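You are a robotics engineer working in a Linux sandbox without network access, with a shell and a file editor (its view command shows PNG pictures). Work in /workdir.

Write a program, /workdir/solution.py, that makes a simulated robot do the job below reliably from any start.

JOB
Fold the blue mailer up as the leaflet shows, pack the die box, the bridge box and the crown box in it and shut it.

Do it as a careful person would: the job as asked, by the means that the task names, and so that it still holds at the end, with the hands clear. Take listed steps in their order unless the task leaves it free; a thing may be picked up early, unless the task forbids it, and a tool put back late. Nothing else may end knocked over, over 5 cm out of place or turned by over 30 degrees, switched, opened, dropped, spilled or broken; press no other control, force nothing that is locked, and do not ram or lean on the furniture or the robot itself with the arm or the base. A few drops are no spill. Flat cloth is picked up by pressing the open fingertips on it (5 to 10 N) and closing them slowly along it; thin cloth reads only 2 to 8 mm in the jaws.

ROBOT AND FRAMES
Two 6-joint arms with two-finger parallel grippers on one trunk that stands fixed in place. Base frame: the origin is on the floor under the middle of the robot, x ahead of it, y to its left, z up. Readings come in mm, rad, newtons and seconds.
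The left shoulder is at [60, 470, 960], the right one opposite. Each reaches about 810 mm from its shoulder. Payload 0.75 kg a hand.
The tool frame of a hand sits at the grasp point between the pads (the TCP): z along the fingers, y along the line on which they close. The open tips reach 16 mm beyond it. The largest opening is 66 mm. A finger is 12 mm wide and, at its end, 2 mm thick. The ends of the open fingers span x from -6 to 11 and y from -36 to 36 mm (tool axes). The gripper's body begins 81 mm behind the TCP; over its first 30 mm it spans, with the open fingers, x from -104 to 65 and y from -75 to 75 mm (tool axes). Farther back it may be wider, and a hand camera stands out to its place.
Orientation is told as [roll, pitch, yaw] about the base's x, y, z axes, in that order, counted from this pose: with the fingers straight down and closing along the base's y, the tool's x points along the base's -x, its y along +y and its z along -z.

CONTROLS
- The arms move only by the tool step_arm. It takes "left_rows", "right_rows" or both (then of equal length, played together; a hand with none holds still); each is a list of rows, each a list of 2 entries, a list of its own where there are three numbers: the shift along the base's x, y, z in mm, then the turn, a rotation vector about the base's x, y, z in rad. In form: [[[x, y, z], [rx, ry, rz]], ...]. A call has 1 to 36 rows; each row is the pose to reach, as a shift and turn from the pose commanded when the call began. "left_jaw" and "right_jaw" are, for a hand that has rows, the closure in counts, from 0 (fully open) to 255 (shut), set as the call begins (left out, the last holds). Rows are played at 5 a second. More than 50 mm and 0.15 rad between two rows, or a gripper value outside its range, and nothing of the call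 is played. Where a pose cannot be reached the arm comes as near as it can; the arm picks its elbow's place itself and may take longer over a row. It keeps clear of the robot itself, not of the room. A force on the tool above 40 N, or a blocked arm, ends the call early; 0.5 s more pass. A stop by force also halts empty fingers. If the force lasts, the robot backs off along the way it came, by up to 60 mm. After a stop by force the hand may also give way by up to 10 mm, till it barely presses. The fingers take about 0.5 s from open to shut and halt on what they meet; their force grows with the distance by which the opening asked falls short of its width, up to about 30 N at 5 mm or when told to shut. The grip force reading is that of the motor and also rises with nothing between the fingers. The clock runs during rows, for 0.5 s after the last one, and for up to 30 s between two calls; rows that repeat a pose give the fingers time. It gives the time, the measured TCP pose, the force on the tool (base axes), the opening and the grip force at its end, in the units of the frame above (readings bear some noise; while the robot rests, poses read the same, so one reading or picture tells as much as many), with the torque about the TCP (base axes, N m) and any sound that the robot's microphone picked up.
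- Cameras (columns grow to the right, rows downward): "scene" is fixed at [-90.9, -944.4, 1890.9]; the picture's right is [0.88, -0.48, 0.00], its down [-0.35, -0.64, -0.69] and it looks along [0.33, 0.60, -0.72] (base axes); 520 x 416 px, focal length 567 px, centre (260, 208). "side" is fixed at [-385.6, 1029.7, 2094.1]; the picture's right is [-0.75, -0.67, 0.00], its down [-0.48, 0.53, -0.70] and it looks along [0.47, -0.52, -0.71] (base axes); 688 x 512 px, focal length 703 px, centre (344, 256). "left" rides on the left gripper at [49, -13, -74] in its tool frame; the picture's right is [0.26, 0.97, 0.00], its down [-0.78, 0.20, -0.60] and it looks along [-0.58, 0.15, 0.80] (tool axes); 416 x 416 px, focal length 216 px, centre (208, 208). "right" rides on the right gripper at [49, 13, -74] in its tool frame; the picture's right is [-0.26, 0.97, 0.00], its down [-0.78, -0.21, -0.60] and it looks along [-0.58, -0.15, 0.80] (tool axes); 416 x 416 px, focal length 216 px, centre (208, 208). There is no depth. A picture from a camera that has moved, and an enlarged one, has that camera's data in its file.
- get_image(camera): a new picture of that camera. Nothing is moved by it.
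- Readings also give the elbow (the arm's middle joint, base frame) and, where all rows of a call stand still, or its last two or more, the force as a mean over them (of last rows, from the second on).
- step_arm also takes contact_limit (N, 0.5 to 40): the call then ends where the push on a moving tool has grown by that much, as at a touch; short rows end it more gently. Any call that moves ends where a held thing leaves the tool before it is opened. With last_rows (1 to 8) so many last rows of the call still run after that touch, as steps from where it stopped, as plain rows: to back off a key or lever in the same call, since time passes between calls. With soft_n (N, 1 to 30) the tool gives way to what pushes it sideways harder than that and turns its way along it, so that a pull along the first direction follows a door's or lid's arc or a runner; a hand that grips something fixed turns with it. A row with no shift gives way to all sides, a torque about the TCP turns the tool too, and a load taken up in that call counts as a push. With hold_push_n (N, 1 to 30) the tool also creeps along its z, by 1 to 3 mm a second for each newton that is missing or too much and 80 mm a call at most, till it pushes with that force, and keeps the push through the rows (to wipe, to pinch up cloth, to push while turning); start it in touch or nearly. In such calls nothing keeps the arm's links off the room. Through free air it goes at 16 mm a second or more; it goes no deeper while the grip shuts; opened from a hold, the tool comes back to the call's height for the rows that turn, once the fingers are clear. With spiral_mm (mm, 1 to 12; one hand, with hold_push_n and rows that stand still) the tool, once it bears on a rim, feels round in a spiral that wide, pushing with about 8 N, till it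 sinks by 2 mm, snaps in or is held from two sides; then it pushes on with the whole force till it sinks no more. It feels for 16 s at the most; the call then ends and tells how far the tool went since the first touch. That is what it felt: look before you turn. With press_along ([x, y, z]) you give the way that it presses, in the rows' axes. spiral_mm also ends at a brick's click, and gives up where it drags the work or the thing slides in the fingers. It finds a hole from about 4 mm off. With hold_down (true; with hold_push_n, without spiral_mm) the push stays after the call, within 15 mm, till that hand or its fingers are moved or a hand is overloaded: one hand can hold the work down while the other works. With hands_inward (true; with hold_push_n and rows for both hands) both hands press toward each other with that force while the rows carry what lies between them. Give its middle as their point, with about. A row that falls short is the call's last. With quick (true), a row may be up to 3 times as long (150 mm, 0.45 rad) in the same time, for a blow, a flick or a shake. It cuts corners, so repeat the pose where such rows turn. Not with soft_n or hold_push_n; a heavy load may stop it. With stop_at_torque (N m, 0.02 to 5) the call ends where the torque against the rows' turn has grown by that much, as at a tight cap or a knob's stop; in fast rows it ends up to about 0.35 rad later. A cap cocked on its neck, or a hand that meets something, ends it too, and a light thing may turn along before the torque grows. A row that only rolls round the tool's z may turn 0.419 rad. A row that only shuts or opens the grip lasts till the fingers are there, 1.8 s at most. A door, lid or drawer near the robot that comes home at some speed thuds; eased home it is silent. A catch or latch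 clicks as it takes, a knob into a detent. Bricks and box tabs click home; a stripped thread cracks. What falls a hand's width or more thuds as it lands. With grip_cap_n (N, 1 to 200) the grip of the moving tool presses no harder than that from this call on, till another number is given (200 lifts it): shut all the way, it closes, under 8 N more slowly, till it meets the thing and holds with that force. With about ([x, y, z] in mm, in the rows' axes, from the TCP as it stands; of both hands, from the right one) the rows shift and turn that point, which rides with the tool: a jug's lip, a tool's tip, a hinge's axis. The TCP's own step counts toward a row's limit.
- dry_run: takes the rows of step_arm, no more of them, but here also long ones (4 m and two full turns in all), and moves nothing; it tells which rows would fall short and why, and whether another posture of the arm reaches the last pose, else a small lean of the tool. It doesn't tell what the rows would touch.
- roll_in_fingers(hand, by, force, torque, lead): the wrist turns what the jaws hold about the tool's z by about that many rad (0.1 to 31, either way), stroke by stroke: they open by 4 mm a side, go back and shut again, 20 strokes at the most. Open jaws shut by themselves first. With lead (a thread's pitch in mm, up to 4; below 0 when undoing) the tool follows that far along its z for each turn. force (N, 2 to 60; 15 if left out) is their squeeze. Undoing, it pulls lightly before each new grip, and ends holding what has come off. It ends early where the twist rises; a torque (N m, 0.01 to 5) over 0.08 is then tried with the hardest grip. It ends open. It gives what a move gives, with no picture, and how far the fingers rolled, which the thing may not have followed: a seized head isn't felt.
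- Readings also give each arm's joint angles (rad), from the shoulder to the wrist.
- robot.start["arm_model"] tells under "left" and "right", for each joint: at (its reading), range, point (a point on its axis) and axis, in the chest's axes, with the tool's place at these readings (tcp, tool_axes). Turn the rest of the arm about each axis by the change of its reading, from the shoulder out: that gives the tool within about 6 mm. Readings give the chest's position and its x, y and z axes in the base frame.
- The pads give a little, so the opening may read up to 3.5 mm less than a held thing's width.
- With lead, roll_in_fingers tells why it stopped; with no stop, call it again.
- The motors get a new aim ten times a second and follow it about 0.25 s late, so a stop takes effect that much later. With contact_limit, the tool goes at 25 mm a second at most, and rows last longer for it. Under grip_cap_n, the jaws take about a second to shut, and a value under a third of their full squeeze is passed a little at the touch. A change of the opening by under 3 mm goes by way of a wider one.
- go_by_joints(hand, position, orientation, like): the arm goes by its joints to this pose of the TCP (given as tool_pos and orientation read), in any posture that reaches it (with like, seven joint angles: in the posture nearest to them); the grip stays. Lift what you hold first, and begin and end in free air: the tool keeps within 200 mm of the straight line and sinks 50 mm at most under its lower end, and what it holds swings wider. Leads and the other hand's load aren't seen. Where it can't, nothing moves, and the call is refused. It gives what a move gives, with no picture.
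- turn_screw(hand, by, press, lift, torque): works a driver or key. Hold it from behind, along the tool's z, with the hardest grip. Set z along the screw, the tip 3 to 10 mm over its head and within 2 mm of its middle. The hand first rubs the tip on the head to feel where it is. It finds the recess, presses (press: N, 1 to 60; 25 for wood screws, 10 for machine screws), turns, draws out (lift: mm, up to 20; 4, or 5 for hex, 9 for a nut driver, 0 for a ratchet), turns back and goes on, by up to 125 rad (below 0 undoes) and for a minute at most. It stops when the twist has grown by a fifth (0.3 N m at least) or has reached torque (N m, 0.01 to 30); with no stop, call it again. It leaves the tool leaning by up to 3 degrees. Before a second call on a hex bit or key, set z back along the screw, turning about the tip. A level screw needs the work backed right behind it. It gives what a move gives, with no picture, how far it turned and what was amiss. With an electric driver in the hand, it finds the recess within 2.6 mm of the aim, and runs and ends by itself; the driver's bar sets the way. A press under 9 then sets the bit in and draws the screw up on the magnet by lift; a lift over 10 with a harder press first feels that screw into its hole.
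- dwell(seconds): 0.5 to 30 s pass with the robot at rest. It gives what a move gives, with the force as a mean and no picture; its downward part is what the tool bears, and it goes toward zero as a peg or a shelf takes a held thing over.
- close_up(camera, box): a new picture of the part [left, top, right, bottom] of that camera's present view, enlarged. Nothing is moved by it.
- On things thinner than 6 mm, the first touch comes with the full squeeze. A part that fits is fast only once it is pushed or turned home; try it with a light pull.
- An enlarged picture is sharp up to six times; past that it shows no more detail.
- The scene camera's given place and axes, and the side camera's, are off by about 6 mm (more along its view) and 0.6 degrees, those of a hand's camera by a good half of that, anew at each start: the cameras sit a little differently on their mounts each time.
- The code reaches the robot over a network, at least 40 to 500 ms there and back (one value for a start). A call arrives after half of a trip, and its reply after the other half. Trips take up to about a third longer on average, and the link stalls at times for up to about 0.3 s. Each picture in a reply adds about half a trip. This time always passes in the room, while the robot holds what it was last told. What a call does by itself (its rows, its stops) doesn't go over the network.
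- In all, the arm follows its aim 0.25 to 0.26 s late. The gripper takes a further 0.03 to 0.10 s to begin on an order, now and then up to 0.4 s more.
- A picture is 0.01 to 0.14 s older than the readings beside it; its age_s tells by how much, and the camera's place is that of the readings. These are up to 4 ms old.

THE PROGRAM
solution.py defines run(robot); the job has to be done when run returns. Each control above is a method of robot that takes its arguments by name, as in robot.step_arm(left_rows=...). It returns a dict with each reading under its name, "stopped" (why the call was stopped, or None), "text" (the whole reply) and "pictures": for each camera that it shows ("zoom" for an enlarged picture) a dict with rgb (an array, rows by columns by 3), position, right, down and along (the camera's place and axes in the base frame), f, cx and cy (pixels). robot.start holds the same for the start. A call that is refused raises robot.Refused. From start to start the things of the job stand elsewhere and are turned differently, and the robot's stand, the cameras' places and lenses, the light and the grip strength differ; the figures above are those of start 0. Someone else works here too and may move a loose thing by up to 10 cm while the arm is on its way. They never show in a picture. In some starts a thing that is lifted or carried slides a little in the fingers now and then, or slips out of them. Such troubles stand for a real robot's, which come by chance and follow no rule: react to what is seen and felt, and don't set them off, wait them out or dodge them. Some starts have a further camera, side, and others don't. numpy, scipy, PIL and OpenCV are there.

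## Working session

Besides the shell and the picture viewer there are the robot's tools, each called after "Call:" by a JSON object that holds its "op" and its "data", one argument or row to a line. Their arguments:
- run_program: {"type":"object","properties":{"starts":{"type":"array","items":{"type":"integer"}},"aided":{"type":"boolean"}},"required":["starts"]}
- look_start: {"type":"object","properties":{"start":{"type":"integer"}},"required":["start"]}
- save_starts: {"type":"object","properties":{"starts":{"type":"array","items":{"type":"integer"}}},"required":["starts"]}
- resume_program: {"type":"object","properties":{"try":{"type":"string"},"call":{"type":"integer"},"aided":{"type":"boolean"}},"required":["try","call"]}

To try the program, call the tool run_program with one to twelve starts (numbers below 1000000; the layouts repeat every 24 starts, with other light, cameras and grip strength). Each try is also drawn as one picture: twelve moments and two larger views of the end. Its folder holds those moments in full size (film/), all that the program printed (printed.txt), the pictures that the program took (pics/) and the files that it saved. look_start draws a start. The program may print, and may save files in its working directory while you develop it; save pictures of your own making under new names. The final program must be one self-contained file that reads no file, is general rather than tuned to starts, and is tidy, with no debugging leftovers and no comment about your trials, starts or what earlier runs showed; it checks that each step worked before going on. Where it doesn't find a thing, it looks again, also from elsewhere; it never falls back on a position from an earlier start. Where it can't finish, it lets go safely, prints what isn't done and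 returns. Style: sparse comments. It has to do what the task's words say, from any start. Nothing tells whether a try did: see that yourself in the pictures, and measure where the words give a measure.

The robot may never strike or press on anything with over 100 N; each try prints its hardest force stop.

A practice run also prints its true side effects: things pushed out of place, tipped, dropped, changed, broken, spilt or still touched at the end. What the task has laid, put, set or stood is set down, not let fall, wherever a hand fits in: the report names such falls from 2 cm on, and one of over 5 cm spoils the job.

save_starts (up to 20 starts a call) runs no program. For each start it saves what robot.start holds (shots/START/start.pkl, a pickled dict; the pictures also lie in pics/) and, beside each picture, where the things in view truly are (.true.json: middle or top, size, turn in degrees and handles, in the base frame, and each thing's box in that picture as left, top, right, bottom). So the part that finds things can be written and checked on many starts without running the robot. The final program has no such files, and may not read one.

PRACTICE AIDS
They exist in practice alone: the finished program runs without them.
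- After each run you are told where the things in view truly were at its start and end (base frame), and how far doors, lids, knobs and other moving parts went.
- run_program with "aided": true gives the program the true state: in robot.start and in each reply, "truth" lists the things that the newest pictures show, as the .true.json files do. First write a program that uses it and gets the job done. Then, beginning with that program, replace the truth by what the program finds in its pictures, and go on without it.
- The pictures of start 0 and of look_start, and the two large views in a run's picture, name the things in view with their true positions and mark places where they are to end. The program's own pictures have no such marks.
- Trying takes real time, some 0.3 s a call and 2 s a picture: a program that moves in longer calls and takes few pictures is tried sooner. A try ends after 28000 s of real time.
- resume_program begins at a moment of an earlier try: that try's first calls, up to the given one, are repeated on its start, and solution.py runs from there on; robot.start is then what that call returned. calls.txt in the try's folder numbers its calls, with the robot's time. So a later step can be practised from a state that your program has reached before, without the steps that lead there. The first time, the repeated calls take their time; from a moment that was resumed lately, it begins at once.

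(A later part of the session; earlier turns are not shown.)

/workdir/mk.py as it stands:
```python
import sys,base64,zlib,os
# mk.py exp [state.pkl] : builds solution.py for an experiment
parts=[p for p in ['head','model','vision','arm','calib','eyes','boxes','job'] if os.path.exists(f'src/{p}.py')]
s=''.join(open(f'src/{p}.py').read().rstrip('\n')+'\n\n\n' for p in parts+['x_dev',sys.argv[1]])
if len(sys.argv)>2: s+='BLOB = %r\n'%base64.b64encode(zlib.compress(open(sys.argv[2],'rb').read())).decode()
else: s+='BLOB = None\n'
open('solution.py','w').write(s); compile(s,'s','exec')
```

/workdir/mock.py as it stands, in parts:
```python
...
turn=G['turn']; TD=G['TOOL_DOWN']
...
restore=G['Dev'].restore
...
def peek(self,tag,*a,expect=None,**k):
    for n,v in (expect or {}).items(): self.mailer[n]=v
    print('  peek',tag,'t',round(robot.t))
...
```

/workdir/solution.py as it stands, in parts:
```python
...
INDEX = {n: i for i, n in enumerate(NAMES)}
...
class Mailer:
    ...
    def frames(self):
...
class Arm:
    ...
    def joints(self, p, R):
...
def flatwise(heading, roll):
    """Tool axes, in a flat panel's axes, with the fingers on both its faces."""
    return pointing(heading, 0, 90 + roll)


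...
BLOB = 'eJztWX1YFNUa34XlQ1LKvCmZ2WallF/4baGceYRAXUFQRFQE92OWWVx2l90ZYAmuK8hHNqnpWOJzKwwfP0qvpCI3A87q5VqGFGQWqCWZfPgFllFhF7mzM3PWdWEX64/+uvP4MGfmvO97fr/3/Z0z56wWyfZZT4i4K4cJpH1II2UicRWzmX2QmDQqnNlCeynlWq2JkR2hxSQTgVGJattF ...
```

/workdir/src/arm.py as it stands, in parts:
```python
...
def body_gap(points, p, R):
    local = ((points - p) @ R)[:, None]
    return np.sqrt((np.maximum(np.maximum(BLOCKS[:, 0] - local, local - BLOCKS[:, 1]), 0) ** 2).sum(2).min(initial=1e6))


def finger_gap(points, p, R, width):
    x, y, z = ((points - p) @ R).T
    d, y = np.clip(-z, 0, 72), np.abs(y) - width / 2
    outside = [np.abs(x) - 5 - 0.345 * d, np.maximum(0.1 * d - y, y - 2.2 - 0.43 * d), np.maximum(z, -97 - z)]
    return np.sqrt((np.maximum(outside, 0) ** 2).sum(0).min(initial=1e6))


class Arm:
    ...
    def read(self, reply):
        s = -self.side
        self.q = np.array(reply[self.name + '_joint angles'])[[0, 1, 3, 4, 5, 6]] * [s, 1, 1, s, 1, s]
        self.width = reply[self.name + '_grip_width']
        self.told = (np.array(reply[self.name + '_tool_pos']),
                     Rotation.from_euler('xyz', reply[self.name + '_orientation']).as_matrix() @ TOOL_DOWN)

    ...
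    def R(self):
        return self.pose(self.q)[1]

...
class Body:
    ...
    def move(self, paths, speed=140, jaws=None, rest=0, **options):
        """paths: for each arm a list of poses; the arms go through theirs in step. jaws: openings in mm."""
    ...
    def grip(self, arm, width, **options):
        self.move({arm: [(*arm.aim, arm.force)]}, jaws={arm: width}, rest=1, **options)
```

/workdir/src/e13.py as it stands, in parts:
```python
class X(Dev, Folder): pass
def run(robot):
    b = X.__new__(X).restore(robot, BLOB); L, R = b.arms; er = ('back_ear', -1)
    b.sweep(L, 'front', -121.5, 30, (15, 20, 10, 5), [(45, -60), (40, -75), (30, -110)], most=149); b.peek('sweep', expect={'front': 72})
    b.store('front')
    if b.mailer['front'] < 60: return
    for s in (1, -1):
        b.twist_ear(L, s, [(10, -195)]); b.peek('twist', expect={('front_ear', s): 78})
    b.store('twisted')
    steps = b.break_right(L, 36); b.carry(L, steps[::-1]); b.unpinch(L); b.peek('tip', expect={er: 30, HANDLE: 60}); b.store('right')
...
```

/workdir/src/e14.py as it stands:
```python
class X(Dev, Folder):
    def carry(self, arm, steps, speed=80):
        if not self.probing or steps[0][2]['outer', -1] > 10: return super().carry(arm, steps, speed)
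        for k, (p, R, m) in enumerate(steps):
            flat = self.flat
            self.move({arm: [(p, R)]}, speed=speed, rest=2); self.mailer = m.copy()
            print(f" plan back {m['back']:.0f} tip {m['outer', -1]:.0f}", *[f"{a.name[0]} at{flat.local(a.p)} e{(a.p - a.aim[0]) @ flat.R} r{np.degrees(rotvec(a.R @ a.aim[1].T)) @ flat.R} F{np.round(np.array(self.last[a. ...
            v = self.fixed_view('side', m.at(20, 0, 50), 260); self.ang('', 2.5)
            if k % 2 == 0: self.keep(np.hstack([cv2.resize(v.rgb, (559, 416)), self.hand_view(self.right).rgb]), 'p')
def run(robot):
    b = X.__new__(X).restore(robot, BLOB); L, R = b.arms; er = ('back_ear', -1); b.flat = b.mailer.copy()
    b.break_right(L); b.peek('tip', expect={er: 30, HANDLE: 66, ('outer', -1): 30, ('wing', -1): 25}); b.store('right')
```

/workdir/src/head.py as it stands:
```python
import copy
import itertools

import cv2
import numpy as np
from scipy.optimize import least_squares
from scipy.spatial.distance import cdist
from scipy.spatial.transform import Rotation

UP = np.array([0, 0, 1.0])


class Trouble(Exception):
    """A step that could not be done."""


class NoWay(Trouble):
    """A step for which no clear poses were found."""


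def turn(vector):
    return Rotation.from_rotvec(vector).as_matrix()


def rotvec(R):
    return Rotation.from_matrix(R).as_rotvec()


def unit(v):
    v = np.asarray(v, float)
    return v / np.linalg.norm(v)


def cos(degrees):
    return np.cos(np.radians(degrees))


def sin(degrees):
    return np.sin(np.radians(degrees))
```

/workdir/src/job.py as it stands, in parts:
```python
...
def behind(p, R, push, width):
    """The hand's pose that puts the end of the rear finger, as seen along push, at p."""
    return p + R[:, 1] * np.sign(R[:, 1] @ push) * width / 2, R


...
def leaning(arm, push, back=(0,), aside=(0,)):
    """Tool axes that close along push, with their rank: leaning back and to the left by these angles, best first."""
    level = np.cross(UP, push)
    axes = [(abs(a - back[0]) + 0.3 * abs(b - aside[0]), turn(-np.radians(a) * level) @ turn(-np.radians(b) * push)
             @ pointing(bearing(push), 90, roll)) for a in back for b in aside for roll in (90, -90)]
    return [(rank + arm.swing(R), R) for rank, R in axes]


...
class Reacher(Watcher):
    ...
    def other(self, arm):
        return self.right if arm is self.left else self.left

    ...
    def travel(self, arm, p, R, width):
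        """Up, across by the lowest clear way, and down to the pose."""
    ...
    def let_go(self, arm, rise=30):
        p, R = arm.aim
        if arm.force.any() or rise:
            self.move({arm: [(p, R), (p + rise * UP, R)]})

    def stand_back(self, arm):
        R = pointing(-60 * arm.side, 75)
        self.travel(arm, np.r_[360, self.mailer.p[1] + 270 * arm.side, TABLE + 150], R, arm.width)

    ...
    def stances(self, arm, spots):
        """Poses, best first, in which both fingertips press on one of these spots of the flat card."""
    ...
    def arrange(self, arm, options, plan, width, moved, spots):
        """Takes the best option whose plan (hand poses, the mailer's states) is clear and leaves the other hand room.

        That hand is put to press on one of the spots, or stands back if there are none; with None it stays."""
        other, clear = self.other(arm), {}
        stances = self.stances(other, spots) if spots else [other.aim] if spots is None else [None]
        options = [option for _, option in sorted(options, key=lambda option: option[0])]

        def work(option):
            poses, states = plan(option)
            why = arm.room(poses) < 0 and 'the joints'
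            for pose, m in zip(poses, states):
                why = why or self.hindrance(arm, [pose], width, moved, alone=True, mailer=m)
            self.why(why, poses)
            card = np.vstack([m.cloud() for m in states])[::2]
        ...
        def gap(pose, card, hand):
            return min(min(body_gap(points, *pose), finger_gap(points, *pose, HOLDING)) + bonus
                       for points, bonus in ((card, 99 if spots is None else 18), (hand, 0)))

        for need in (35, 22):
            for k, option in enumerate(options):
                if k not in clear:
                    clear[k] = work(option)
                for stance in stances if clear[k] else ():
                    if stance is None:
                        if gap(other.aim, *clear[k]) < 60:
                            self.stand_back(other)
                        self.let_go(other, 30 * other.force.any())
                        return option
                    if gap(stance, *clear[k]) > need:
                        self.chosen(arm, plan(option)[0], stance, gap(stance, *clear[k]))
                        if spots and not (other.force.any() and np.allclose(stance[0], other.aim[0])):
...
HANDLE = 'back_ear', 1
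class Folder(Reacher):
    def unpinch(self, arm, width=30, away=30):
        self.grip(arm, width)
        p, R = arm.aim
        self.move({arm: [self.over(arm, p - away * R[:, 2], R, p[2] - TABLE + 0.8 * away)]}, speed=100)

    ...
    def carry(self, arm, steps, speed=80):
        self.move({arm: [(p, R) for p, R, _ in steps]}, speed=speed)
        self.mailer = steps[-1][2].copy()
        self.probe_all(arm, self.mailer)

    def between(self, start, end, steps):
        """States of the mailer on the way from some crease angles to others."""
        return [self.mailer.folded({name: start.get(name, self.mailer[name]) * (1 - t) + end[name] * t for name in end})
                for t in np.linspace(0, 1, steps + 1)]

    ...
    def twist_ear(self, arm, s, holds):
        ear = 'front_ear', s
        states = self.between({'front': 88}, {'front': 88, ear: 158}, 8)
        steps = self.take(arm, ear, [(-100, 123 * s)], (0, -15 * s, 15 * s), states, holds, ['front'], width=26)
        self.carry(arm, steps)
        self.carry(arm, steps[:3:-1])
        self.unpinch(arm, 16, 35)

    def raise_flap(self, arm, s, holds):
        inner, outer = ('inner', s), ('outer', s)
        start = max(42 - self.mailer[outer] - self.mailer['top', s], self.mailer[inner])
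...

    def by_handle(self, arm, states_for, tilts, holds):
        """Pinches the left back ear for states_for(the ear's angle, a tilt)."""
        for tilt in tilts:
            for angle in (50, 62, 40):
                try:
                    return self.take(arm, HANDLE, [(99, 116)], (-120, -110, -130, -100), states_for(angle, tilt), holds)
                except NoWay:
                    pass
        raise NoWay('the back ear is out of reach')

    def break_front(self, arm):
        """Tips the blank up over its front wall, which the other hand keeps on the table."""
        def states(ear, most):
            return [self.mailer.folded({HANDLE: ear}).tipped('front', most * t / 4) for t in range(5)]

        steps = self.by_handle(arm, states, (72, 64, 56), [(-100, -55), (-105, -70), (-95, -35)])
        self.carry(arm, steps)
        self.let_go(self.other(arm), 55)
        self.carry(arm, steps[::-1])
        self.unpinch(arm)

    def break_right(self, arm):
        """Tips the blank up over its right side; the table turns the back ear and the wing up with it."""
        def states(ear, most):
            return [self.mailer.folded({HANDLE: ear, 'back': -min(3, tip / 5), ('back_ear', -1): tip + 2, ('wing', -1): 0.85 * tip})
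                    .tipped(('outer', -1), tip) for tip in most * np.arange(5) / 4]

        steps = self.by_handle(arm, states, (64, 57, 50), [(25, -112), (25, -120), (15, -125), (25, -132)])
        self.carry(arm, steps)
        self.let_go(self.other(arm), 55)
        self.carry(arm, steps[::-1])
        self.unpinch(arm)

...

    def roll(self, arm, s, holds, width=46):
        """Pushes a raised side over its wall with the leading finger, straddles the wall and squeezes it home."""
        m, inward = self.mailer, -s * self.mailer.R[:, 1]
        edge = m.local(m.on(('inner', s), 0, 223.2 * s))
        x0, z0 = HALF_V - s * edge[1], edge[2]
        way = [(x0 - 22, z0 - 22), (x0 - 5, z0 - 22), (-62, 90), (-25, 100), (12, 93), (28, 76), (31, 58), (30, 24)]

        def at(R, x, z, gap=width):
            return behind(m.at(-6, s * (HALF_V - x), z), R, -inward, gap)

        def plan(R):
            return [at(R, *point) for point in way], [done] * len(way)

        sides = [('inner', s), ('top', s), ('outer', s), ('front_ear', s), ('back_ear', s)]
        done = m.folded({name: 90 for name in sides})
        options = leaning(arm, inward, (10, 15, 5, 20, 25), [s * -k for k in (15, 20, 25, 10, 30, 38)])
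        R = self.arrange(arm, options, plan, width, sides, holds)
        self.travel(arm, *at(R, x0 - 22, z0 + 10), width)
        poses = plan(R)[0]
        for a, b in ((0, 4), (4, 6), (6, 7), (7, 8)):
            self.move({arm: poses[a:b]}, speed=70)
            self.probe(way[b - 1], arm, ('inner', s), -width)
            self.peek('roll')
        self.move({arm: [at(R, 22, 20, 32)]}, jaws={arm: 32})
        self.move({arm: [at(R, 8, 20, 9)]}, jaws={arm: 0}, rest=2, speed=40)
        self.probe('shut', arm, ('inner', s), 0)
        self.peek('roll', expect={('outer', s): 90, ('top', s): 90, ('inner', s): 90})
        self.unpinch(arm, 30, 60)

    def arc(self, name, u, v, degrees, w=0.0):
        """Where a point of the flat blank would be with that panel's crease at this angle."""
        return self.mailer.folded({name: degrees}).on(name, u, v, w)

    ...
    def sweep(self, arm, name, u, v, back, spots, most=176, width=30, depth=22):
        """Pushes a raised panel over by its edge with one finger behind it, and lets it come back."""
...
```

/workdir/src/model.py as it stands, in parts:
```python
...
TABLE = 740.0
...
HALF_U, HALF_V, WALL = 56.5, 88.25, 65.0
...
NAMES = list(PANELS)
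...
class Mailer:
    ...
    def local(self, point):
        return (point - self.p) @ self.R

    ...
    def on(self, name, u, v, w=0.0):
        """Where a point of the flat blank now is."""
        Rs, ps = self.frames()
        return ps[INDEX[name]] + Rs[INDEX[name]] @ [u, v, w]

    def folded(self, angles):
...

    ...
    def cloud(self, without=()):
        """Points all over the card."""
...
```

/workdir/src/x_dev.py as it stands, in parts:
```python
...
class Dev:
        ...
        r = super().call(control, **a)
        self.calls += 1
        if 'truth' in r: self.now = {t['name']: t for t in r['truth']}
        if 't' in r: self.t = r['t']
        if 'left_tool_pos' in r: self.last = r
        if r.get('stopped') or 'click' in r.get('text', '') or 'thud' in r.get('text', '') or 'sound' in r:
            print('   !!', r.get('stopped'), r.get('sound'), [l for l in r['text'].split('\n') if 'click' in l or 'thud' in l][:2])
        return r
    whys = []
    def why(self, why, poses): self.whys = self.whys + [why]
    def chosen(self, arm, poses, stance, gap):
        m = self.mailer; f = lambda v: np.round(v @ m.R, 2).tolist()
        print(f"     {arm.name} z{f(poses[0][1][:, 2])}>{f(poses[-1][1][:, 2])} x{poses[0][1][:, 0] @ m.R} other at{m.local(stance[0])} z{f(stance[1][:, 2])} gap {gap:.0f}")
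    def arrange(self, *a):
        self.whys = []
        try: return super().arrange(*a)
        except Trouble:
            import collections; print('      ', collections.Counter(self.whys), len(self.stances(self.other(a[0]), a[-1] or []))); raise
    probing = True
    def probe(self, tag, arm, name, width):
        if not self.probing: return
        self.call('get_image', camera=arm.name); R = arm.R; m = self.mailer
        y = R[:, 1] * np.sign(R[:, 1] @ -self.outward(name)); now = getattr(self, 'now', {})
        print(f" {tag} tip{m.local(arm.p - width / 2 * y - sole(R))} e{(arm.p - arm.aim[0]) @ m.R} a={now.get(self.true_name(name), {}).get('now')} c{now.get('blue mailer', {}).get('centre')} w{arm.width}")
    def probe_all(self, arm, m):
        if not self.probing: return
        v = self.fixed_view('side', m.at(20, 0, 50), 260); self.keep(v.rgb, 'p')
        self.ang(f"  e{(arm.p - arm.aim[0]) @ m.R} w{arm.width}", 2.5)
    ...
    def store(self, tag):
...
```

```bash
cd /workdir && python - <<'E'
s=open('src/job.py').read()
s=s.replace("def by_handle(self, arm, states_for, tilts, holds):","def by_handle(self, arm, states_for, tilts, headings, holds):")
s=s.replace("for angle in (50, 62, 40):","for angle in (62, 50, 40):")
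s=s.replace("[(99, 116)], (-120, -110, -130, -100), states_for","[(99, 116)], headings, states_for")
s=s.replace("self.by_handle(arm, states, (72, 64, 56), [","self.by_handle(arm, states, (64, 56), (-120, -110, -130, -100), [")
s=s.replace("self.by_handle(arm, states, (64, 57, 50), [","self.by_handle(arm, states, (64, 57, 50), (-90, -75, -105, -60), [")
s=s.replace("""        stances = self.stances(other, spots) if spots else [other.aim] if spots is None else [None]
""","""        stances = functools.cache(lambda: self.stances(other, spots) if spots else [other.aim if spots is None else None])
""")
s=s.replace("for stance in stances if clear[k] else ():","for stance in stances() if clear[k] else ():")
open('src/job.py','w').write(s)
s=open('src/head.py').read()
s=s.replace("import itertools","import functools\nimport itertools")
open('src/head.py','w').write(s)
s=open('src/x_dev.py').read()
s=s.replace(", len(self.stances(self.other(a[0]), a[-1] or []))); raise","); raise")
open('src/x_dev.py','w').write(s)
E
python mk.py e14 runs/045_start22/state_twisted.pkl; time python mock.py 2>&1 | tail
```

```text
     left z[0.26, -0.45, -0.85]>[0.21, 0.58, -0.79] x[-1.  -0.1 -0.2] other at[  25.  -112.     6.7] z[0.14, 0.48, -0.87] gap 36
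   MOCK call 181 right body on table 734
   MOCK call 189 hands 15 apart
   MOCK call 190 hands 7 apart
   MOCK call 190 left body near ('inner', 1)
   MOCK call 190 left body near ('outer', 1)
   MOCK call 190 left body near ('top', 1)
  peek tip t 33
real	0m3.432s
user	0m3.294s
sys	0m0.327s
```

```bash
cd /workdir && python - <<'E'
s=open('src/job.py').read()
s=s.replace("self.move({arm: [(p, R), (p + rise * UP, R)]})","self.move({arm: [(p, R), (p + rise * unit(0.2 * UP - R[:, 2]), R)]})")
s=s.replace("""        self.carry(arm, steps)
        self.let_go(self.other(arm), 55)
        self.carry(arm, steps[::-1])
        self.unpinch(arm)

    def push_ear""","""        self.carry(arm, steps)
        self.let_go(self.other(arm), 90)
        self.carry(arm, steps[::-1])
        self.unpinch(arm)

    def push_ear""")
open('src/job.py','w').write(s)
E
python mk.py e14 runs/045_start22/state_twisted.pkl; time python mock.py 2>&1 | tail
```

```text
     left z[0.26, -0.45, -0.85]>[0.21, 0.58, -0.79] x[-1.  -0.1 -0.2] other at[  25.  -112.     6.7] z[0.14, 0.48, -0.87] gap 36
   MOCK call 181 right body on table 734
   MOCK call 189 hands 21 apart
   MOCK call 190 hands 18 apart
   MOCK call 190 left body near ('inner', 1)
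   MOCK call 190 left body near ('outer', 1)
   MOCK call 190 left body near ('top', 1)
  peek tip t 33
real	0m3.925s
user	0m3.668s
sys	0m0.445s
```

Call:
{"op": "resume_program", "data": {
  "try": "045_start22",
  "call": 179,
  "aided": true
}}

```text
start 22: the program crashed; ended at 397 s after 30 calls; force stops 0; side effects: none; picture: runs/047_start22/film.png
truly, at the start (base frame, mm): blue mailer middle [374.0, 163.0, 741.0], turned -80.0 degrees; die box middle [587.0, -188.0, 755.0], turned -87.0 degrees; blue mailer inside top [378.0, 164.0, 743.0], turned -80.0 degrees; bridge box middle [502.0, -183.0, 754.0], turned -94.0 degrees; crown box middle [422.0, -178.0, 754.0], turned -100.0 degrees; blue mailer front wall middle [286.0, 148.0, 741.0], turned to 0.0 degrees (shut 90.0, open 0.0); blue mailer right front ear middle [306.0, 40.0, 741.0], turned to -0.0 degrees (shut 90.0, open 0.0); blue mailer right outer wall middle [395.0, 44.0, 741.0], turned to -0.0 degrees (shut 90.0, open 0.0); blue mailer right wall top middle [401.0, 9.0, 741.0], turned to 0.0 degrees (shut 90.0, open 0.0); blue mailer back wall middle [461.0, 179.0, 741.0], turned to 0.0 degrees (shut 90.0, open 0.0); blue mailer left front ear middle [268.0, 256.0, 741.0], turned to -0.0 degrees (shut 90.0, open 0.0); blue mailer right back ear middle [479.0, 70.0, 741.0], turned to 0.0 degrees (shut 90.0, open 0.0); blue mailer left outer wall middle [353.0, 282.0, 741.0], turned to -0.0 degrees (shut 90.0, open 0.0); blue mailer right inner wall middle [407.0, -26.0, 741.0], turned to 0.0 degrees (shut 90.0, open 0.0); blue mailer left wall top middle [346.0, 318.0, 741.0], turned to 0.0 degrees (shut 90.0, open 0.0); blue mailer left back ear middle [441.0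, 287.0, 741.0], turned to 0.0 degrees (shut 90.0, open 0.0)
truly, at the end (base frame, mm): blue mailer middle [400.0, 188.0, 741.0], turned -104.0 degrees; die box middle [587.0, -188.0, 755.0], turned -87.0 degrees; blue mailer inside top [404.0, 187.0, 743.0], turned -104.0 degrees; bridge box middle [502.0, -183.0, 754.0], turned -94.0 degrees; crown box middle [422.0, -178.0, 754.0], turned -100.0 degrees; blue mailer left back ear middle [507.0, 259.0, 765.0], turned to 65.9 degrees (shut 90.0, open 0.0); blue mailer right inner wall middle [358.0, 15.0, 794.0], turned to 1.2 degrees (shut 90.0, open 0.0); blue mailer right wall top middle [365.0, 44.0, 776.0], turned to 1.2 degrees (shut 90.0, open 0.0); blue mailer right outer wall middle [372.0, 74.0, 758.0], turned to 29.7 degrees (shut 90.0, open 0.0); blue mailer left lid wing middle [595.0, 244.0, 746.0], turned to 0.3 degrees (shut 90.0, open 0.0); blue mailer right front ear middle [335.0, 112.0, 780.0], turned to 79.9 degrees (shut 90.0, open 0.0); blue mailer left outer wall middle [429.0, 305.0, 742.0], turned to 0.2 degrees (shut 90.0, open 0.0); blue mailer left wall top middle [437.0, 340.0, 742.0], turned to -0.0 degrees (shut 90.0, open 0.0); blue mailer right back ear middle [459.0, 63.0, 755.0], turned to 30.4 degrees (shut 90.0, open 0.0); blue mailer left inner wall middle [446.0, 374.0, 742.0], turned to -0.0 degrees (shut 90.0, open 0.0); blue mailer back wall middle [487.0, 166.0, 743.0], turned to 1.9 degrees (shut 90.0, open 0.0)
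truly, parts that move: blue mailer front wall turns from 90 (shut) to 0 (open) degrees: 0 at the start, 0 to 68.5 on the way, 68.5 at the end; blue mailer right front ear turns from 90 (shut) to 0 (open) degrees: -0 at the start, -0 to 80 on the way, 79.9 at the end; blue mailer right outer wall turns from 90 (shut) to 0 (open) degrees: -0 at the start, -0.3 to 61.6 on the way, 29.7 at the end; blue mailer right wall top turns from 90 (shut) to 0 (open) degrees: 0 at the start, -0.4 to 2.8 on the way, 1.2 at the end; blue mailer back wall turns from 90 (shut) to 0 (open) degrees: 0 at the start, -0.9 to 1.9 on the way, 1.9 at the end; blue mailer left front ear turns from 90 (shut) to 0 (open) degrees: -0 at the start, -0 to 78.3 on the way, 78.3 at the end; blue mailer right back ear turns from 90 (shut) to 0 (open) degrees: 0 at the start, 0 to 58.4 on the way, 30.4 at the end; blue mailer left outer wall turns from 90 (shut) to 0 (open) degrees: -0 at the start, -0 to 0.2 on the way, 0.2 at the end
     left z[0.26, -0.45, -0.85]>[0.21, 0.58, -0.79] x[-1.  -0.1 -0.2] other at[  25.  -112.     6.7] z[0.14, 0.48, -0.87] gap 36
 plan back -0 tip 0 l at[100.3  98.2  28.1] e[ 1.3 -1.4  0.8] r[-0.1 -0.3  0.2] F[-5.  0.  4.] w2.1 r at[  24.7 -113.     6.1] e[-0.3 -1.  -0.6] r[-1.1 -0.2  0.3] F[ 2.  3. 18.] w12.0
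    [398.0, 187.0, 741.0] -104.0 0 lbe=61 rfe=80
 plan back -3 tip 16 l at[100.5  83.4  74.7] e[ 0.1 -2.  -1.1] r[ 0.2 -0.2 -0.2] F[ 1.  0. -7.] w2.1 r at[  24.6 -113.3    5.9] e[-0.4 -1.3 -0.8] r[-1.2 -0.2  0.3] F[ 1.  3. 20.] w12.0
    [397.0, 184.0, 764.0] -104.0 15 lbe=64 rbe=14 rfe=80 row=14
 plan back -3 tip 32 l at[100.3  56.1 120.1] e[-0.  -1.7 -0.7] r[ 0.1 -0.1 -0.3] F[-11.   4.  -1.] w2.1 r at[  24.5 -113.7    5.7] e[-0.5 -1.7 -1. ] r[-1.3 -0.1  0.3] F[ 2.  3. 19.] w12.1
    [395.0, 175.0, 786.0] -104.0 30 lbe=64 lid=3 rbe=29 rfe=80 row=30
 plan back -3 tip 48 l at[ 99.8  18.6 154. ] e[-0.6 -0.2 -2.3] r[-0.1  0.2 -0.1] F[-12.   8.  -3.] w2.1 r at[  24.5 -113.7    5.7] e[-0.5 -1.7 -1. ] r[-1.3 -0.1  0.3] F[ 1.  4. 20.] w12.0
    [391.0, 161.0, 805.0] -104.0 46 fw=68 lbe=64 rbe=43 rfe=80 row=46
 plan back -3 tip 64 l at[ 99.6 -28.8 177.7] e[-0.7 -0.4 -2.1] r[-0.2  0.5 -0.1] F[-17.  13.  -3.] w2.1 r at[  24.5 -113.7    5.7] e[-0.5 -1.7 -1. ] r[-1.3 -0.1  0.3] F[ 2.  4. 20.] w12.0
    [386.0, 142.0, 819.0] -104.0 62 fw=68 lbe=64 rbe=58 rfe=80 row=62
     e[0.3 2.1 2.7] w2.1 [400.0, 188.0, 741.0] -104.0 0 lbe=62 rbe=30 rfe=80 row=30
   tip [400.0, 188.0, 741.0] -104.0 0 bw=2 lbe=66 rbe=30 rfe=80 riw=1 row=30 rwt=1
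Traceback (most recent call last):
  File "solution.py", line 1323, in run
    b.break_right(L); b.peek('tip', expect={er: 30, HANDLE: 66, ('outer', -1): 30, ('wing', -1): 25}); b.store('right')
                                                                                                       ~~~~~~~^^^^^^^^^
  File "solution.py", line 1275, in store
    pickle.dump(d, open(f'state_{tag}.pkl', 'wb'))
    ~~~~~~~~~~~^^^^^^^^^^^^^^^^^^^^^^^^^^^^^^^^^^^
_pickle.PicklingError: Can't pickle <class '<run_path>.Mailer'>: import of module '<run_path>' failed
```

```bash
cd /workdir
python - <<'E'
s=open('src/job.py').read()
a=s.index("    def roll(self"); b=s.index("    def arc(")
s=s[:a]+'''    def raise_back(self, arm):
        """Stands the back wall up by its ear and presses the mailer down with that."""
        def states(ear, most):
            return self.between({HANDLE: ear}, {'back': most, HANDLE: ear}, 5)

        steps = self.by_handle(arm, states, (91,), (-120, -110, -130, -100, -90), ())
        self.carry(arm, steps)
        self.move({arm: [(*arm.aim, -6 * UP)]})

    def roll(self, arm, s, holds, width=58):
        """Pushes a raised side over its wall with the leading finger, straddles the wall and squeezes it home."""
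        m, inward = self.mailer, -s * self.mailer.R[:, 1]
        edge = m.local(m.on(('inner', s), 0, 223.2 * s))
        x0, z0 = HALF_V - s * edge[1], edge[2]
        way = [(x0 - 14, z0 - 22, 33), (x0 + 8, z0 - 22, 33)]
        way += [point for point in ((-85, 75, 31), (-59, 95, 28), (-20, 112, 22)) if point[0] > x0 + 18]
        way += [(8, 112, 16), (26, 103, 10), (40, 85, 4), (42, 62, 0), (40, 40, 0), (33, 24, 0)]

        def at(R, x, z, lean):
            return behind(m.at(-6, s * (HALF_V - x), z), turn(np.radians(lean) * np.cross(inward, UP)) @ R, -inward, width)

        def plan(R):
            return [at(R, *point) for point in way], [done] * len(way)

        sides = [('inner', s), ('top', s), ('outer', s), ('front_ear', s), ('back_ear', s)]
        done = m.folded({name: 90 for name in sides})
        options = leaning(arm, inward, (10, 15, 5, 20, 25), [s * -k for k in (15, 20, 25, 10, 30, 38)])
        poses = plan(self.arrange(arm, options, plan, width, sides, holds))[0]
        self.travel(arm, *poses[0], width)
        for a, b in ((0, -6), (-6, -4), (-4, -2), (-2, None)):
            self.move({arm: poses[a:b]}, speed=70)
            self.probe(way[a:b][-1], arm, ('inner', s), -width)
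            self.peek('roll')
        self.grip(arm, 0)
        self.probe('shut', arm, ('inner', s), 0)
        self.peek('roll', expect={('outer', s): 90, ('top', s): 90, ('inner', s): 90})

'''+s[b:]
open('src/job.py','w').write(s)
open('src/e14.py','w').write('''class X(Dev, Folder): pass
def run(robot):
    b = X.__new__(X).restore(robot, BLOB); L, R = b.arms; er = ('back_ear', -1); b.probing = False
    b.break_right(L); b.peek('tip', expect={er: 30, HANDLE: 66, ('outer', -1): 30, ('wing', -1): 25}); b.store('right')
    b.probing = not hasattr(robot, 'cmd')
    b.sweep(R, er, 95, -137.3, (35, 40, 30, 45), [(20, 30), (30, 0)], most=172); b.peek('sweep', expect={er: 86}); b.store('ears')
    b.raise_back(L); b.peek('back'); b.store('back')
    b.roll(R, -1, None); b.store('rolled')
''')
E
python mk.py e14 runs/045_start22/state_twisted.pkl; time python mock.py 2>&1 | tail -20
```

```text
   MOCK call 190 left body near ('inner', 1)
   MOCK call 190 left body near ('outer', 1)
   MOCK call 190 left body near ('top', 1)
  peek tip t 33
       Counter({'the joints': 69, 'the card': 3})
Traceback (most recent call last):
  File "/workdir/mock.py", line 74, in <module>
    G['run'](robot)
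    ~~~~~~~~^^^^^^^
  File "solution.py", line 1325, in run
    b.sweep(R, er, 95, -137.3, (35, 40, 30, 45), [(20, 30), (30, 0)], most=172); b.peek('sweep', expect={er: 86}); b.store('ears')
    ~~~~~~~^^^^^^^^^^^^^^^^^^^^^^^^^^^^^^^^^^^^^^^^^^^^^^^^^^^^^^^^^^^^^^^^^^^^
  File "solution.py", line 1220, in sweep
    R = self.arrange(arm, leaning(arm, -out, back, ANY_SIDE), plan, width, self.family(name), spots)
  File "solution.py", line 1250, in arrange
    try: return super().arrange(*a)
                ~~~~~~~~~~~~~~~^^^^
  File "solution.py", line 1003, in arrange
    raise NoWay(f'the hands cannot get at the {moved[0]}')
sol.NoWay: the hands cannot get at the ('back_ear', -1)
real	0m9.543s
user	0m6.762s
sys	0m1.249s
```

```bash
cd /workdir && sed -i "s/b.sweep(R, er, 95, -137.3, (35, 40, 30, 45), \[(20, 30), (30, 0)\], most=172)/b.sweep(L, er, 95, -137.3, (10, 5, 0, 15, -10), [(20, -50), (0, -45), (-15, -40)], most=172)/" src/e14.py; python mk.py e14 runs/045_start22/state_twisted.pkl; time python mock.py 2>&1 | tail -22
```

```text
   MOCK call 189 hands 21 apart
   MOCK call 190 hands 18 apart
   MOCK call 190 left body near ('inner', 1)
   MOCK call 190 left body near ('outer', 1)
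   MOCK call 190 left body near ('top', 1)
  peek tip t 33
       Counter({'the joints': 50, 'the card': 26, None: 14})
Traceback (most recent call last):
  File "/workdir/mock.py", line 74, in <module>
    G['run'](robot)
    ~~~~~~~~^^^^^^^
  File "solution.py", line 1325, in run
    b.sweep(L, er, 95, -137.3, (10, 5, 0, 15, -10), [(20, -50), (0, -45), (-15, -40)], most=172); b.peek('sweep', expect={er: 86}); b.store('ears')
    ~~~~~~~^^^^^^^^^^^^^^^^^^^^^^^^^^^^^^^^^^^^^^^^^^^^^^^^^^^^^^^^^^^^^^^^^^^^^^^^^^^^^^^^^^^^^
  File "solution.py", line 1220, in sweep
    R = self.arrange(arm, leaning(arm, -out, back, ANY_SIDE), plan, width, self.family(name), spots)
  File "solution.py", line 1250, in arrange
    try: return super().arrange(*a)
                ~~~~~~~~~~~~~~~^^^^
  File "solution.py", line 1003, in arrange
    raise NoWay(f'the hands cannot get at the {moved[0]}')
sol.NoWay: the hands cannot get at the ('back_ear', -1)
real	0m11.285s
user	0m7.580s
sys	0m0.889s
```

```bash
cd /workdir && sed -i "s/b.sweep(L, er, 95, -137.3, (10, 5, 0, 15, -10), \[(20, -50), (0, -45), (-15, -40)\], most=172)/b.shift(L, 385, 145, np.radians(-5)); b.peek('shift'); b.store('near'); b.sweep(R, er, 95, -137.3, (35, 40, 30, 45), [(20, 30), (30, 0)], most=172)/" src/e14.py; python mk.py e14 runs/045_start22/state_twisted.pkl; time python mock.py 2>&1 | tail -22
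```

```text
   MOCK call 190 hands 18 apart
   MOCK call 190 left body near ('inner', 1)
   MOCK call 190 left body near ('outer', 1)
   MOCK call 190 left body near ('top', 1)
  peek tip t 33
  peek shift t 46
       Counter({'the joints': 56, 'the card': 15, 'the table': 1})
Traceback (most recent call last):
  File "/workdir/mock.py", line 74, in <module>
    G['run'](robot)
    ~~~~~~~~^^^^^^^
  File "solution.py", line 1325, in run
    b.shift(L, 385, 145, np.radians(-5)); b.peek('shift'); b.store('near'); b.sweep(R, er, 95, -137.3, (35, 40, 30, 45), [(20, 30), (30, 0)], most=172); b.peek('sweep', expect={er: 86}); b.store('ears')
                                                                            ~~~~~~~^^^^^^^^^^^^^^^^^^^^^^^^^^^^^^^^^^^^^^^^^^^^^^^^^^^^^^^^^^^^^^^^^^^^
  File "solution.py", line 1220, in sweep
    R = self.arrange(arm, leaning(arm, -out, back, ANY_SIDE), plan, width, self.family(name), spots)
  File "solution.py", line 1250, in arrange
    try: return super().arrange(*a)
                ~~~~~~~~~~~~~~~^^^^
  File "solution.py", line 1003, in arrange
    raise NoWay(f'the hands cannot get at the {moved[0]}')
sol.NoWay: the hands cannot get at the ('back_ear', -1)
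real	0m4.234s
user	0m3.770s
sys	0m0.424s
```

```bash
cd /workdir && python - <<'E'
s=open('src/x_dev.py').read()
s=s.replace("    whys = []\n","""    whys = []
    def hindrance(self, arm, poses, width, touch=(), alone=False, margin=4, mailer=None):
        why = super().hindrance(arm, poses, width, touch, alone, margin, mailer)
        if why == 'the card' and len(poses) == 1 and mailer:
            out = []
            for n in NAMES:
                c = mailer.cloud([k for k in NAMES if k != n]); r = c[c[:, 2] > TABLE + 5]
                out.append((body_gap(c, *poses[0][:2]) - 2, 'body', str(n)))
                if n not in touch: out.append((finger_gap(r, *poses[0][:2], width), 'finger', str(n)))
            why = ' '.join(min(out)[1:])
        return why
""")
open('src/x_dev.py','w').write(s)
E
python mk.py e14 runs/045_start22/state_twisted.pkl; time python mock.py 2>&1 | grep Counter
```

```text
       Counter({'the joints': 56, "body ('inner', -1)": 12, "finger ('inner', -1)": 3, 'the table': 1})
real	0m3.531s
user	0m3.422s
sys	0m0.292s
```

```bash
cd /workdir && sed -i "s/b.sweep(R, er, 95, -137.3, (35, 40, 30, 45), \[(20, 30), (30, 0)\], most=172)/b.sweep(L, er, 100, -137.3, (10, 5, 0, 15, -10), [(0, -45), (-20, -20), (-25, 0), (-25, 20)], most=172)/" src/e14.py; python mk.py e14 runs/045_start22/state_twisted.pkl; time python mock.py 2>&1 | tail -22
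```

```text
   MOCK call 190 hands 18 apart
   MOCK call 190 left body near ('inner', 1)
   MOCK call 190 left body near ('outer', 1)
   MOCK call 190 left body near ('top', 1)
  peek tip t 33
  peek shift t 46
       Counter({'the joints': 57, "finger ('inner', -1)": 12, "body ('inner', -1)": 10, None: 7, "body ('outer', -1)": 4})
Traceback (most recent call last):
  File "/workdir/mock.py", line 74, in <module>
    G['run'](robot)
    ~~~~~~~~^^^^^^^
  File "solution.py", line 1335, in run
    b.shift(L, 385, 145, np.radians(-5)); b.peek('shift'); b.store('near'); b.sweep(L, er, 100, -137.3, (10, 5, 0, 15, -10), [(0, -45), (-20, -20), (-25, 0), (-25, 20)], most=172); b.peek('sweep', expect={er: 86}); b.store('ears')
                                                                            ~~~~~~~^^^^^^^^^^^^^^^^^^^^^^^^^^^^^^^^^^^^^^^^^^^^^^^^^^^^^^^^^^^^^^^^^^^^^^^^^^^^^^^^^^^^^^^^^^^^^^^^
  File "solution.py", line 1220, in sweep
    R = self.arrange(arm, leaning(arm, -out, back, ANY_SIDE), plan, width, self.family(name), spots)
  File "solution.py", line 1260, in arrange
    try: return super().arrange(*a)
                ~~~~~~~~~~~~~~~^^^^
  File "solution.py", line 1003, in arrange
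    raise NoWay(f'the hands cannot get at the {moved[0]}')
sol.NoWay: the hands cannot get at the ('back_ear', -1)
real	0m4.904s
user	0m4.605s
sys	0m0.476s
```

```bash
cd /workdir && python - <<'E'
s=open('src/job.py').read()
s=s.replace("""        self.carry(arm, steps)
        self.let_go(self.other(arm), 90)
        self.carry(arm, steps[::-1])
        self.unpinch(arm)

    def push_ear""","""        self.carry(arm, steps + steps[::-1])
        self.unpinch(arm)

    def push_ear""")
open('src/job.py','w').write(s)
open('src/e14.py','w').write('''class X(Dev, Folder): pass
def run(robot):
    b = X.__new__(X).restore(robot, BLOB); L, R = b.arms; er = ('back_ear', -1); b.probing = False; o = 'outer', -1
    b.break_right(L); b.peek('tip', expect={er: 30, HANDLE: 66, ('wing', -1): 25}); b.store('right')
    b.probing = not hasattr(robot, 'cmd')
    b.sweep(L, er, 97, -137.3, (10, 5, 0, 15, -10), [(0, -125), (-25, -130), (-20, -195)], most=172); b.stand_back(R); b.peek('sweep', expect={er: 86, o: 12}); b.store('ears')
    b.raise_back(L); b.peek('back'); b.store('back')
''')
E
python mk.py e14 runs/045_start22/state_twisted.pkl; time python mock.py 2>&1 | tail -20
```

```text
     left z[0.17, 0.17, -0.97]>[0.17, 0.17, -0.97] x[-1.   0.  -0.2] other at[ -25.  -130.     4.4] z[0.46, 0.35, -0.82] gap 36
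   MOCK call 194 hands 21 apart
   MOCK call 198 hands 17 apart
   MOCK call 199 hands 21 apart
  peek sweep t 55
       Counter({'the joints': 7, 'the table': 3})
       Counter({'the joints': 7, 'the table': 3})
       Counter({'the joints': 8, 'the table': 2})
Traceback (most recent call last):
  File "/workdir/mock.py", line 74, in <module>
    G['run'](robot)
    ~~~~~~~~^^^^^^^
  File "solution.py", line 1334, in run
    b.raise_back(L); b.peek('back'); b.store('back')
    ~~~~~~~~~~~~^^^
  File "solution.py", line 1131, in raise_back
    steps = self.by_handle(arm, states, (91,), (-120, -110, -130, -100, -90), ())
  File "solution.py", line 1085, in by_handle
    raise NoWay('the back ear is out of reach')
sol.NoWay: the back ear is out of reach
real	0m5.277s
user	0m4.858s
sys	0m0.592s
```

```bash
cd /workdir && cat > t12.py <<'E'
import pickle, numpy as np
src=open('solution.py').read(); G={'__name__':'sol'}; exec(compile(src,'solution.py','exec'),G); globals().update(G)
class Rb: start=pickle.load(open('shots/22/start.pkl','rb'))
b=X.__new__(X).restore(Rb,BLOB); L,R=b.arms
E
cat > /tmp/t.py <<'E'
exec(open('t12.py').read())
for ear in (50,66,80):
  for h in (-110,-120,-135,-150):
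    for roll in (0,180):
        g=flatwise(h,roll); ms=[b.mailer.folded({HANDLE:ear,'back':a}) for a in np.linspace(0,91,6)]
        P=[(m.on(HANDLE,99,116),m.frames()[0][INDEX[HANDLE]]@g) for m in ms]
        q=np.unwrap([L.joints(*p) for p in P],axis=0)
        print(ear,h,roll,'q3',q[[0,-1],2].round(2),'q4',q[:,3].round(1),'q5',q[:,4].round(1),'q6',q[[0,-1],5].round(1),[b.hindrance(L,[p],6,[HANDLE],True,mailer=m) for p,m in zip(P[::5],ms[::5])])
E
python /tmp/t.py
```

```text
50 -110 0 q3 [0.8 2.3] q4 [-0.6 -0.7 -0.9 -1.3 -1.9 -2.2] q5 [1.7 1.3 0.9 0.7 0.8 1.2] q6 [-2.7  0. ] [None, 'the table']
50 -110 180 q3 [0.7 2.3] q4 [-0.6 -0.7 -0.9 -1.3 -1.9 -2.2] q5 [1.7 1.3 1.  0.7 0.8 1.1] q6 [0.4 3.1] [None, 'the joints']
50 -120 0 q3 [0.2 2.3] q4 [-0.6 -0.6 -0.7 -1.  -1.6 -2.2] q5 [2.1 1.5 1.1 0.8 0.7 0.9] q6 [-2.9 -0.1] ['the joints', 'the table']
50 -120 180 q3 [0.2 2.3] q4 [-0.6 -0.6 -0.7 -1.  -1.6 -2.2] q5 [2.1 1.5 1.1 0.8 0.7 0.9] q6 [0.2 3. ] ['the joints', 'the joints']
50 -135 0 q3 [0.2 2.2] q4 [-0.6 -0.5 -0.5 -0.6 -1.  -1.9] q5 [2.3 2.  1.4 1.  0.6 0.6] q6 [-2.9 -0.5] ['the joints', None]
50 -135 180 q3 [0.2 2.2] q4 [-0.6 -0.5 -0.5 -0.6 -1.  -1.9] q5 [2.3 2.1 1.4 1.  0.6 0.5] q6 [0.2 2.6] ['the joints', None]
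50 -150 0 q3 [0.2 2.1] q4 [-0.6 -0.5 -0.3 -0.4 -0.5 -1.1] q5 [2.5 2.3 1.8 1.3 0.8 0.4] q6 [-2.9 -1.4] ['the joints', "body ('wing', 1)"]
50 -150 180 q3 [0.2 2.1] q4 [-0.6 -0.5 -0.4 -0.4 -0.5 -1. ] q5 [2.5 2.3 1.8 1.3 0.8 0.4] q6 [0.3 1.7] ['the joints', 'body tuck']
66 -110 0 q3 [0.8 2.4] q4 [-0.4 -0.4 -0.7 -1.5 -2.5 -2.7] q5 [1.6 1.1 0.7 0.4 0.7 1.2] q6 [-2.9  0.1] [None, 'the table']
66 -110 180 q3 [0.8 2.4] q4 [-0.4 -0.4 -0.6 -1.5 -2.5 -2.7] q5 [1.6 1.1 0.7 0.4 0.7 1.2] q6 [0.2 3.2] [None, 'the joints']
66 -120 0 q3 [0.2 2.4] q4 [-0.4 -0.4 -0.5 -0.9 -2.2 -2.7] q5 [2.1 1.4 0.9 0.5 0.4 0.9] q6 [3.3 6.3] ['the joints', 'the table']
66 -120 180 q3 [0.2 2.4] q4 [-0.4 -0.4 -0.5 -0.8 -2.1 -2.7] q5 [2.1 1.4 0.9 0.5 0.4 0.9] q6 [0.1 3.2] ['the joints', 'the joints']
66 -135 0 q3 [0.2 2.3] q4 [-0.4 -0.3 -0.3 -0.4 -0.9 -2.6] q5 [2.3 1.9 1.3 0.8 0.3 0.5] q6 [3.3 6.1] ['the joints', "finger ('front_ear', 1)"]
66 -135 180 q3 [0.2 2.3] q4 [-0.4 -0.3 -0.3 -0.4 -0.9 -2.6] q5 [2.3 1.9 1.3 0.8 0.4 0.4] q6 [0.1 3. ] ['the joints', 'the joints']
66 -150 0 q3 [0.2 2.2] q4 [-0.4 -0.3 -0.2 -0.2 -0.3 -1.2] q5 [2.5 2.3 1.7 1.2 0.7 0.2] q6 [3.3 4.7] ['the joints', 'the joints']
66 -150 180 q3 [0.2 2.2] q4 [-0.4 -0.3 -0.2 -0.2 -0.3 -1.1] q5 [2.5 2.3 1.7 1.2 0.7 0.2] q6 [0.1 1.4] ['the joints', 'the joints']
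80 -110 0 q3 [0.8 2.5] q4 [-0.2 -0.2 -0.2 -1.7 -3.2 -3.2] q5 [1.6 1.1 0.6 0.1 0.6 1.3] q6 [3.2 6.4] ['the joints', 'the joints']
80 -110 180 q3 [0.8 2.5] q4 [-0.2 -0.2 -0.2 -1.3 -3.2 -3.2] q5 [1.7 1.1 0.6 0.1 0.6 1.2] q6 [0.1 3.3] [None, 'the joints']
80 -120 0 q3 [0.2 2.5] q4 [-0.2 -0.2 -0.2 -0.3 -3.1 -3.2] q5 [2.1 1.4 0.8 0.3 0.3 0.9] q6 [3.1 6.4] ['the joints', 'the joints']
80 -120 180 q3 [0.2 2.4] q4 [-0.2 -0.2 -0.2 -0.3 -3.1 -3.2] q5 [2.1 1.4 0.9 0.3 0.3 0.9] q6 [0.  3.3] ['the joints', 'the joints']
80 -135 0 q3 [0.2 2.4] q4 [-0.3 -0.2 -0.2 -0.2 -0.2 -3.3] q5 [2.3 1.8 1.2 0.7 0.2 0.5] q6 [3.1 6.5] ['the joints', 'the joints']
80 -135 180 q3 [0.2 2.4] q4 [-0.3 -0.2 -0.2 -0.1 -0.2 -3.3] q5 [2.3 1.9 1.3 0.7 0.2 0.4] q6 [-0.   3.3] ['the joints', 'the joints']
80 -150 0 q3 [0.2 2.2] q4 [-0.3 -0.2 -0.1 -0.1 -0.1  0.8] q5 [2.5 2.3 1.7 1.1 0.6 0.1] q6 [3.1 2.4] ['the joints', 'the joints']
80 -150 180 q3 [0.2 2.2] q4 [-0.3 -0.2 -0.1 -0.1 -0.1  0.5] q5 [2.5 2.3 1.7 1.1 0.6 0.1] q6 [-0.  -0.5] ['the joints', 'the joints']
```

```bash
cd /workdir && python - <<'E'
s=open('src/job.py').read()
a=s.index("    def raise_back(self"); b=s.index("    def roll(")
s=s[:a]+'''    def tilt_back(self, arm, tilts, headings):
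        def states(ear, most):
            return self.between({HANDLE: ear}, {'back': most, HANDLE: ear}, 6)

        steps = self.by_handle(arm, states, tilts, headings, ())
        self.carry(arm, steps)
        return steps

    def break_back(self, arm):
        steps = self.tilt_back(arm, (84, 76, 68), (-105, -95, -115, -85))
        self.carry(arm, steps[:2:-1])
        self.unpinch(arm)

    def raise_back(self, arm):
        """Stands the back wall up by its ear and presses the mailer down with that."""
        self.tilt_back(arm, (91,), (-135, -140, -128, -120))
        self.move({arm: [(*arm.aim, -6 * UP)]})

'''+s[b:]
open('src/job.py','w').write(s)
s=open('src/e14.py').read()
s=s.replace("    b.raise_back(L);","    b.break_back(L); b.peek('back', expect={'back': 36}); b.store('half')\n    b.raise_back(L);")
open('src/e14.py','w').write(s)
E
python mk.py e14 runs/045_start22/state_twisted.pkl; time python mock.py 2>&1 | tail -12
```

```text
     left z[0.26, -0.45, -0.85]>[0.21, 0.58, -0.79] x[-1.  -0.1 -0.2] other at[  25.  -112.     6.7] z[0.14, 0.48, -0.87] gap 36
   MOCK call 181 right body on table 734
  peek tip t 29
     left z[0.17, 0.17, -0.97]>[0.17, 0.17, -0.97] x[-1.   0.  -0.2] other at[ -25.  -130.     4.4] z[0.46, 0.35, -0.82] gap 36
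   MOCK call 194 hands 21 apart
   MOCK call 198 hands 17 apart
   MOCK call 199 hands 21 apart
  peek sweep t 55
       Counter({'the joints': 5, 'the table': 3})
       Counter({'the joints': 5, 'the table': 3})
  peek back t 72
  peek back t 84
real	0m5.500s
user	0m5.058s
sys	0m0.588s
```

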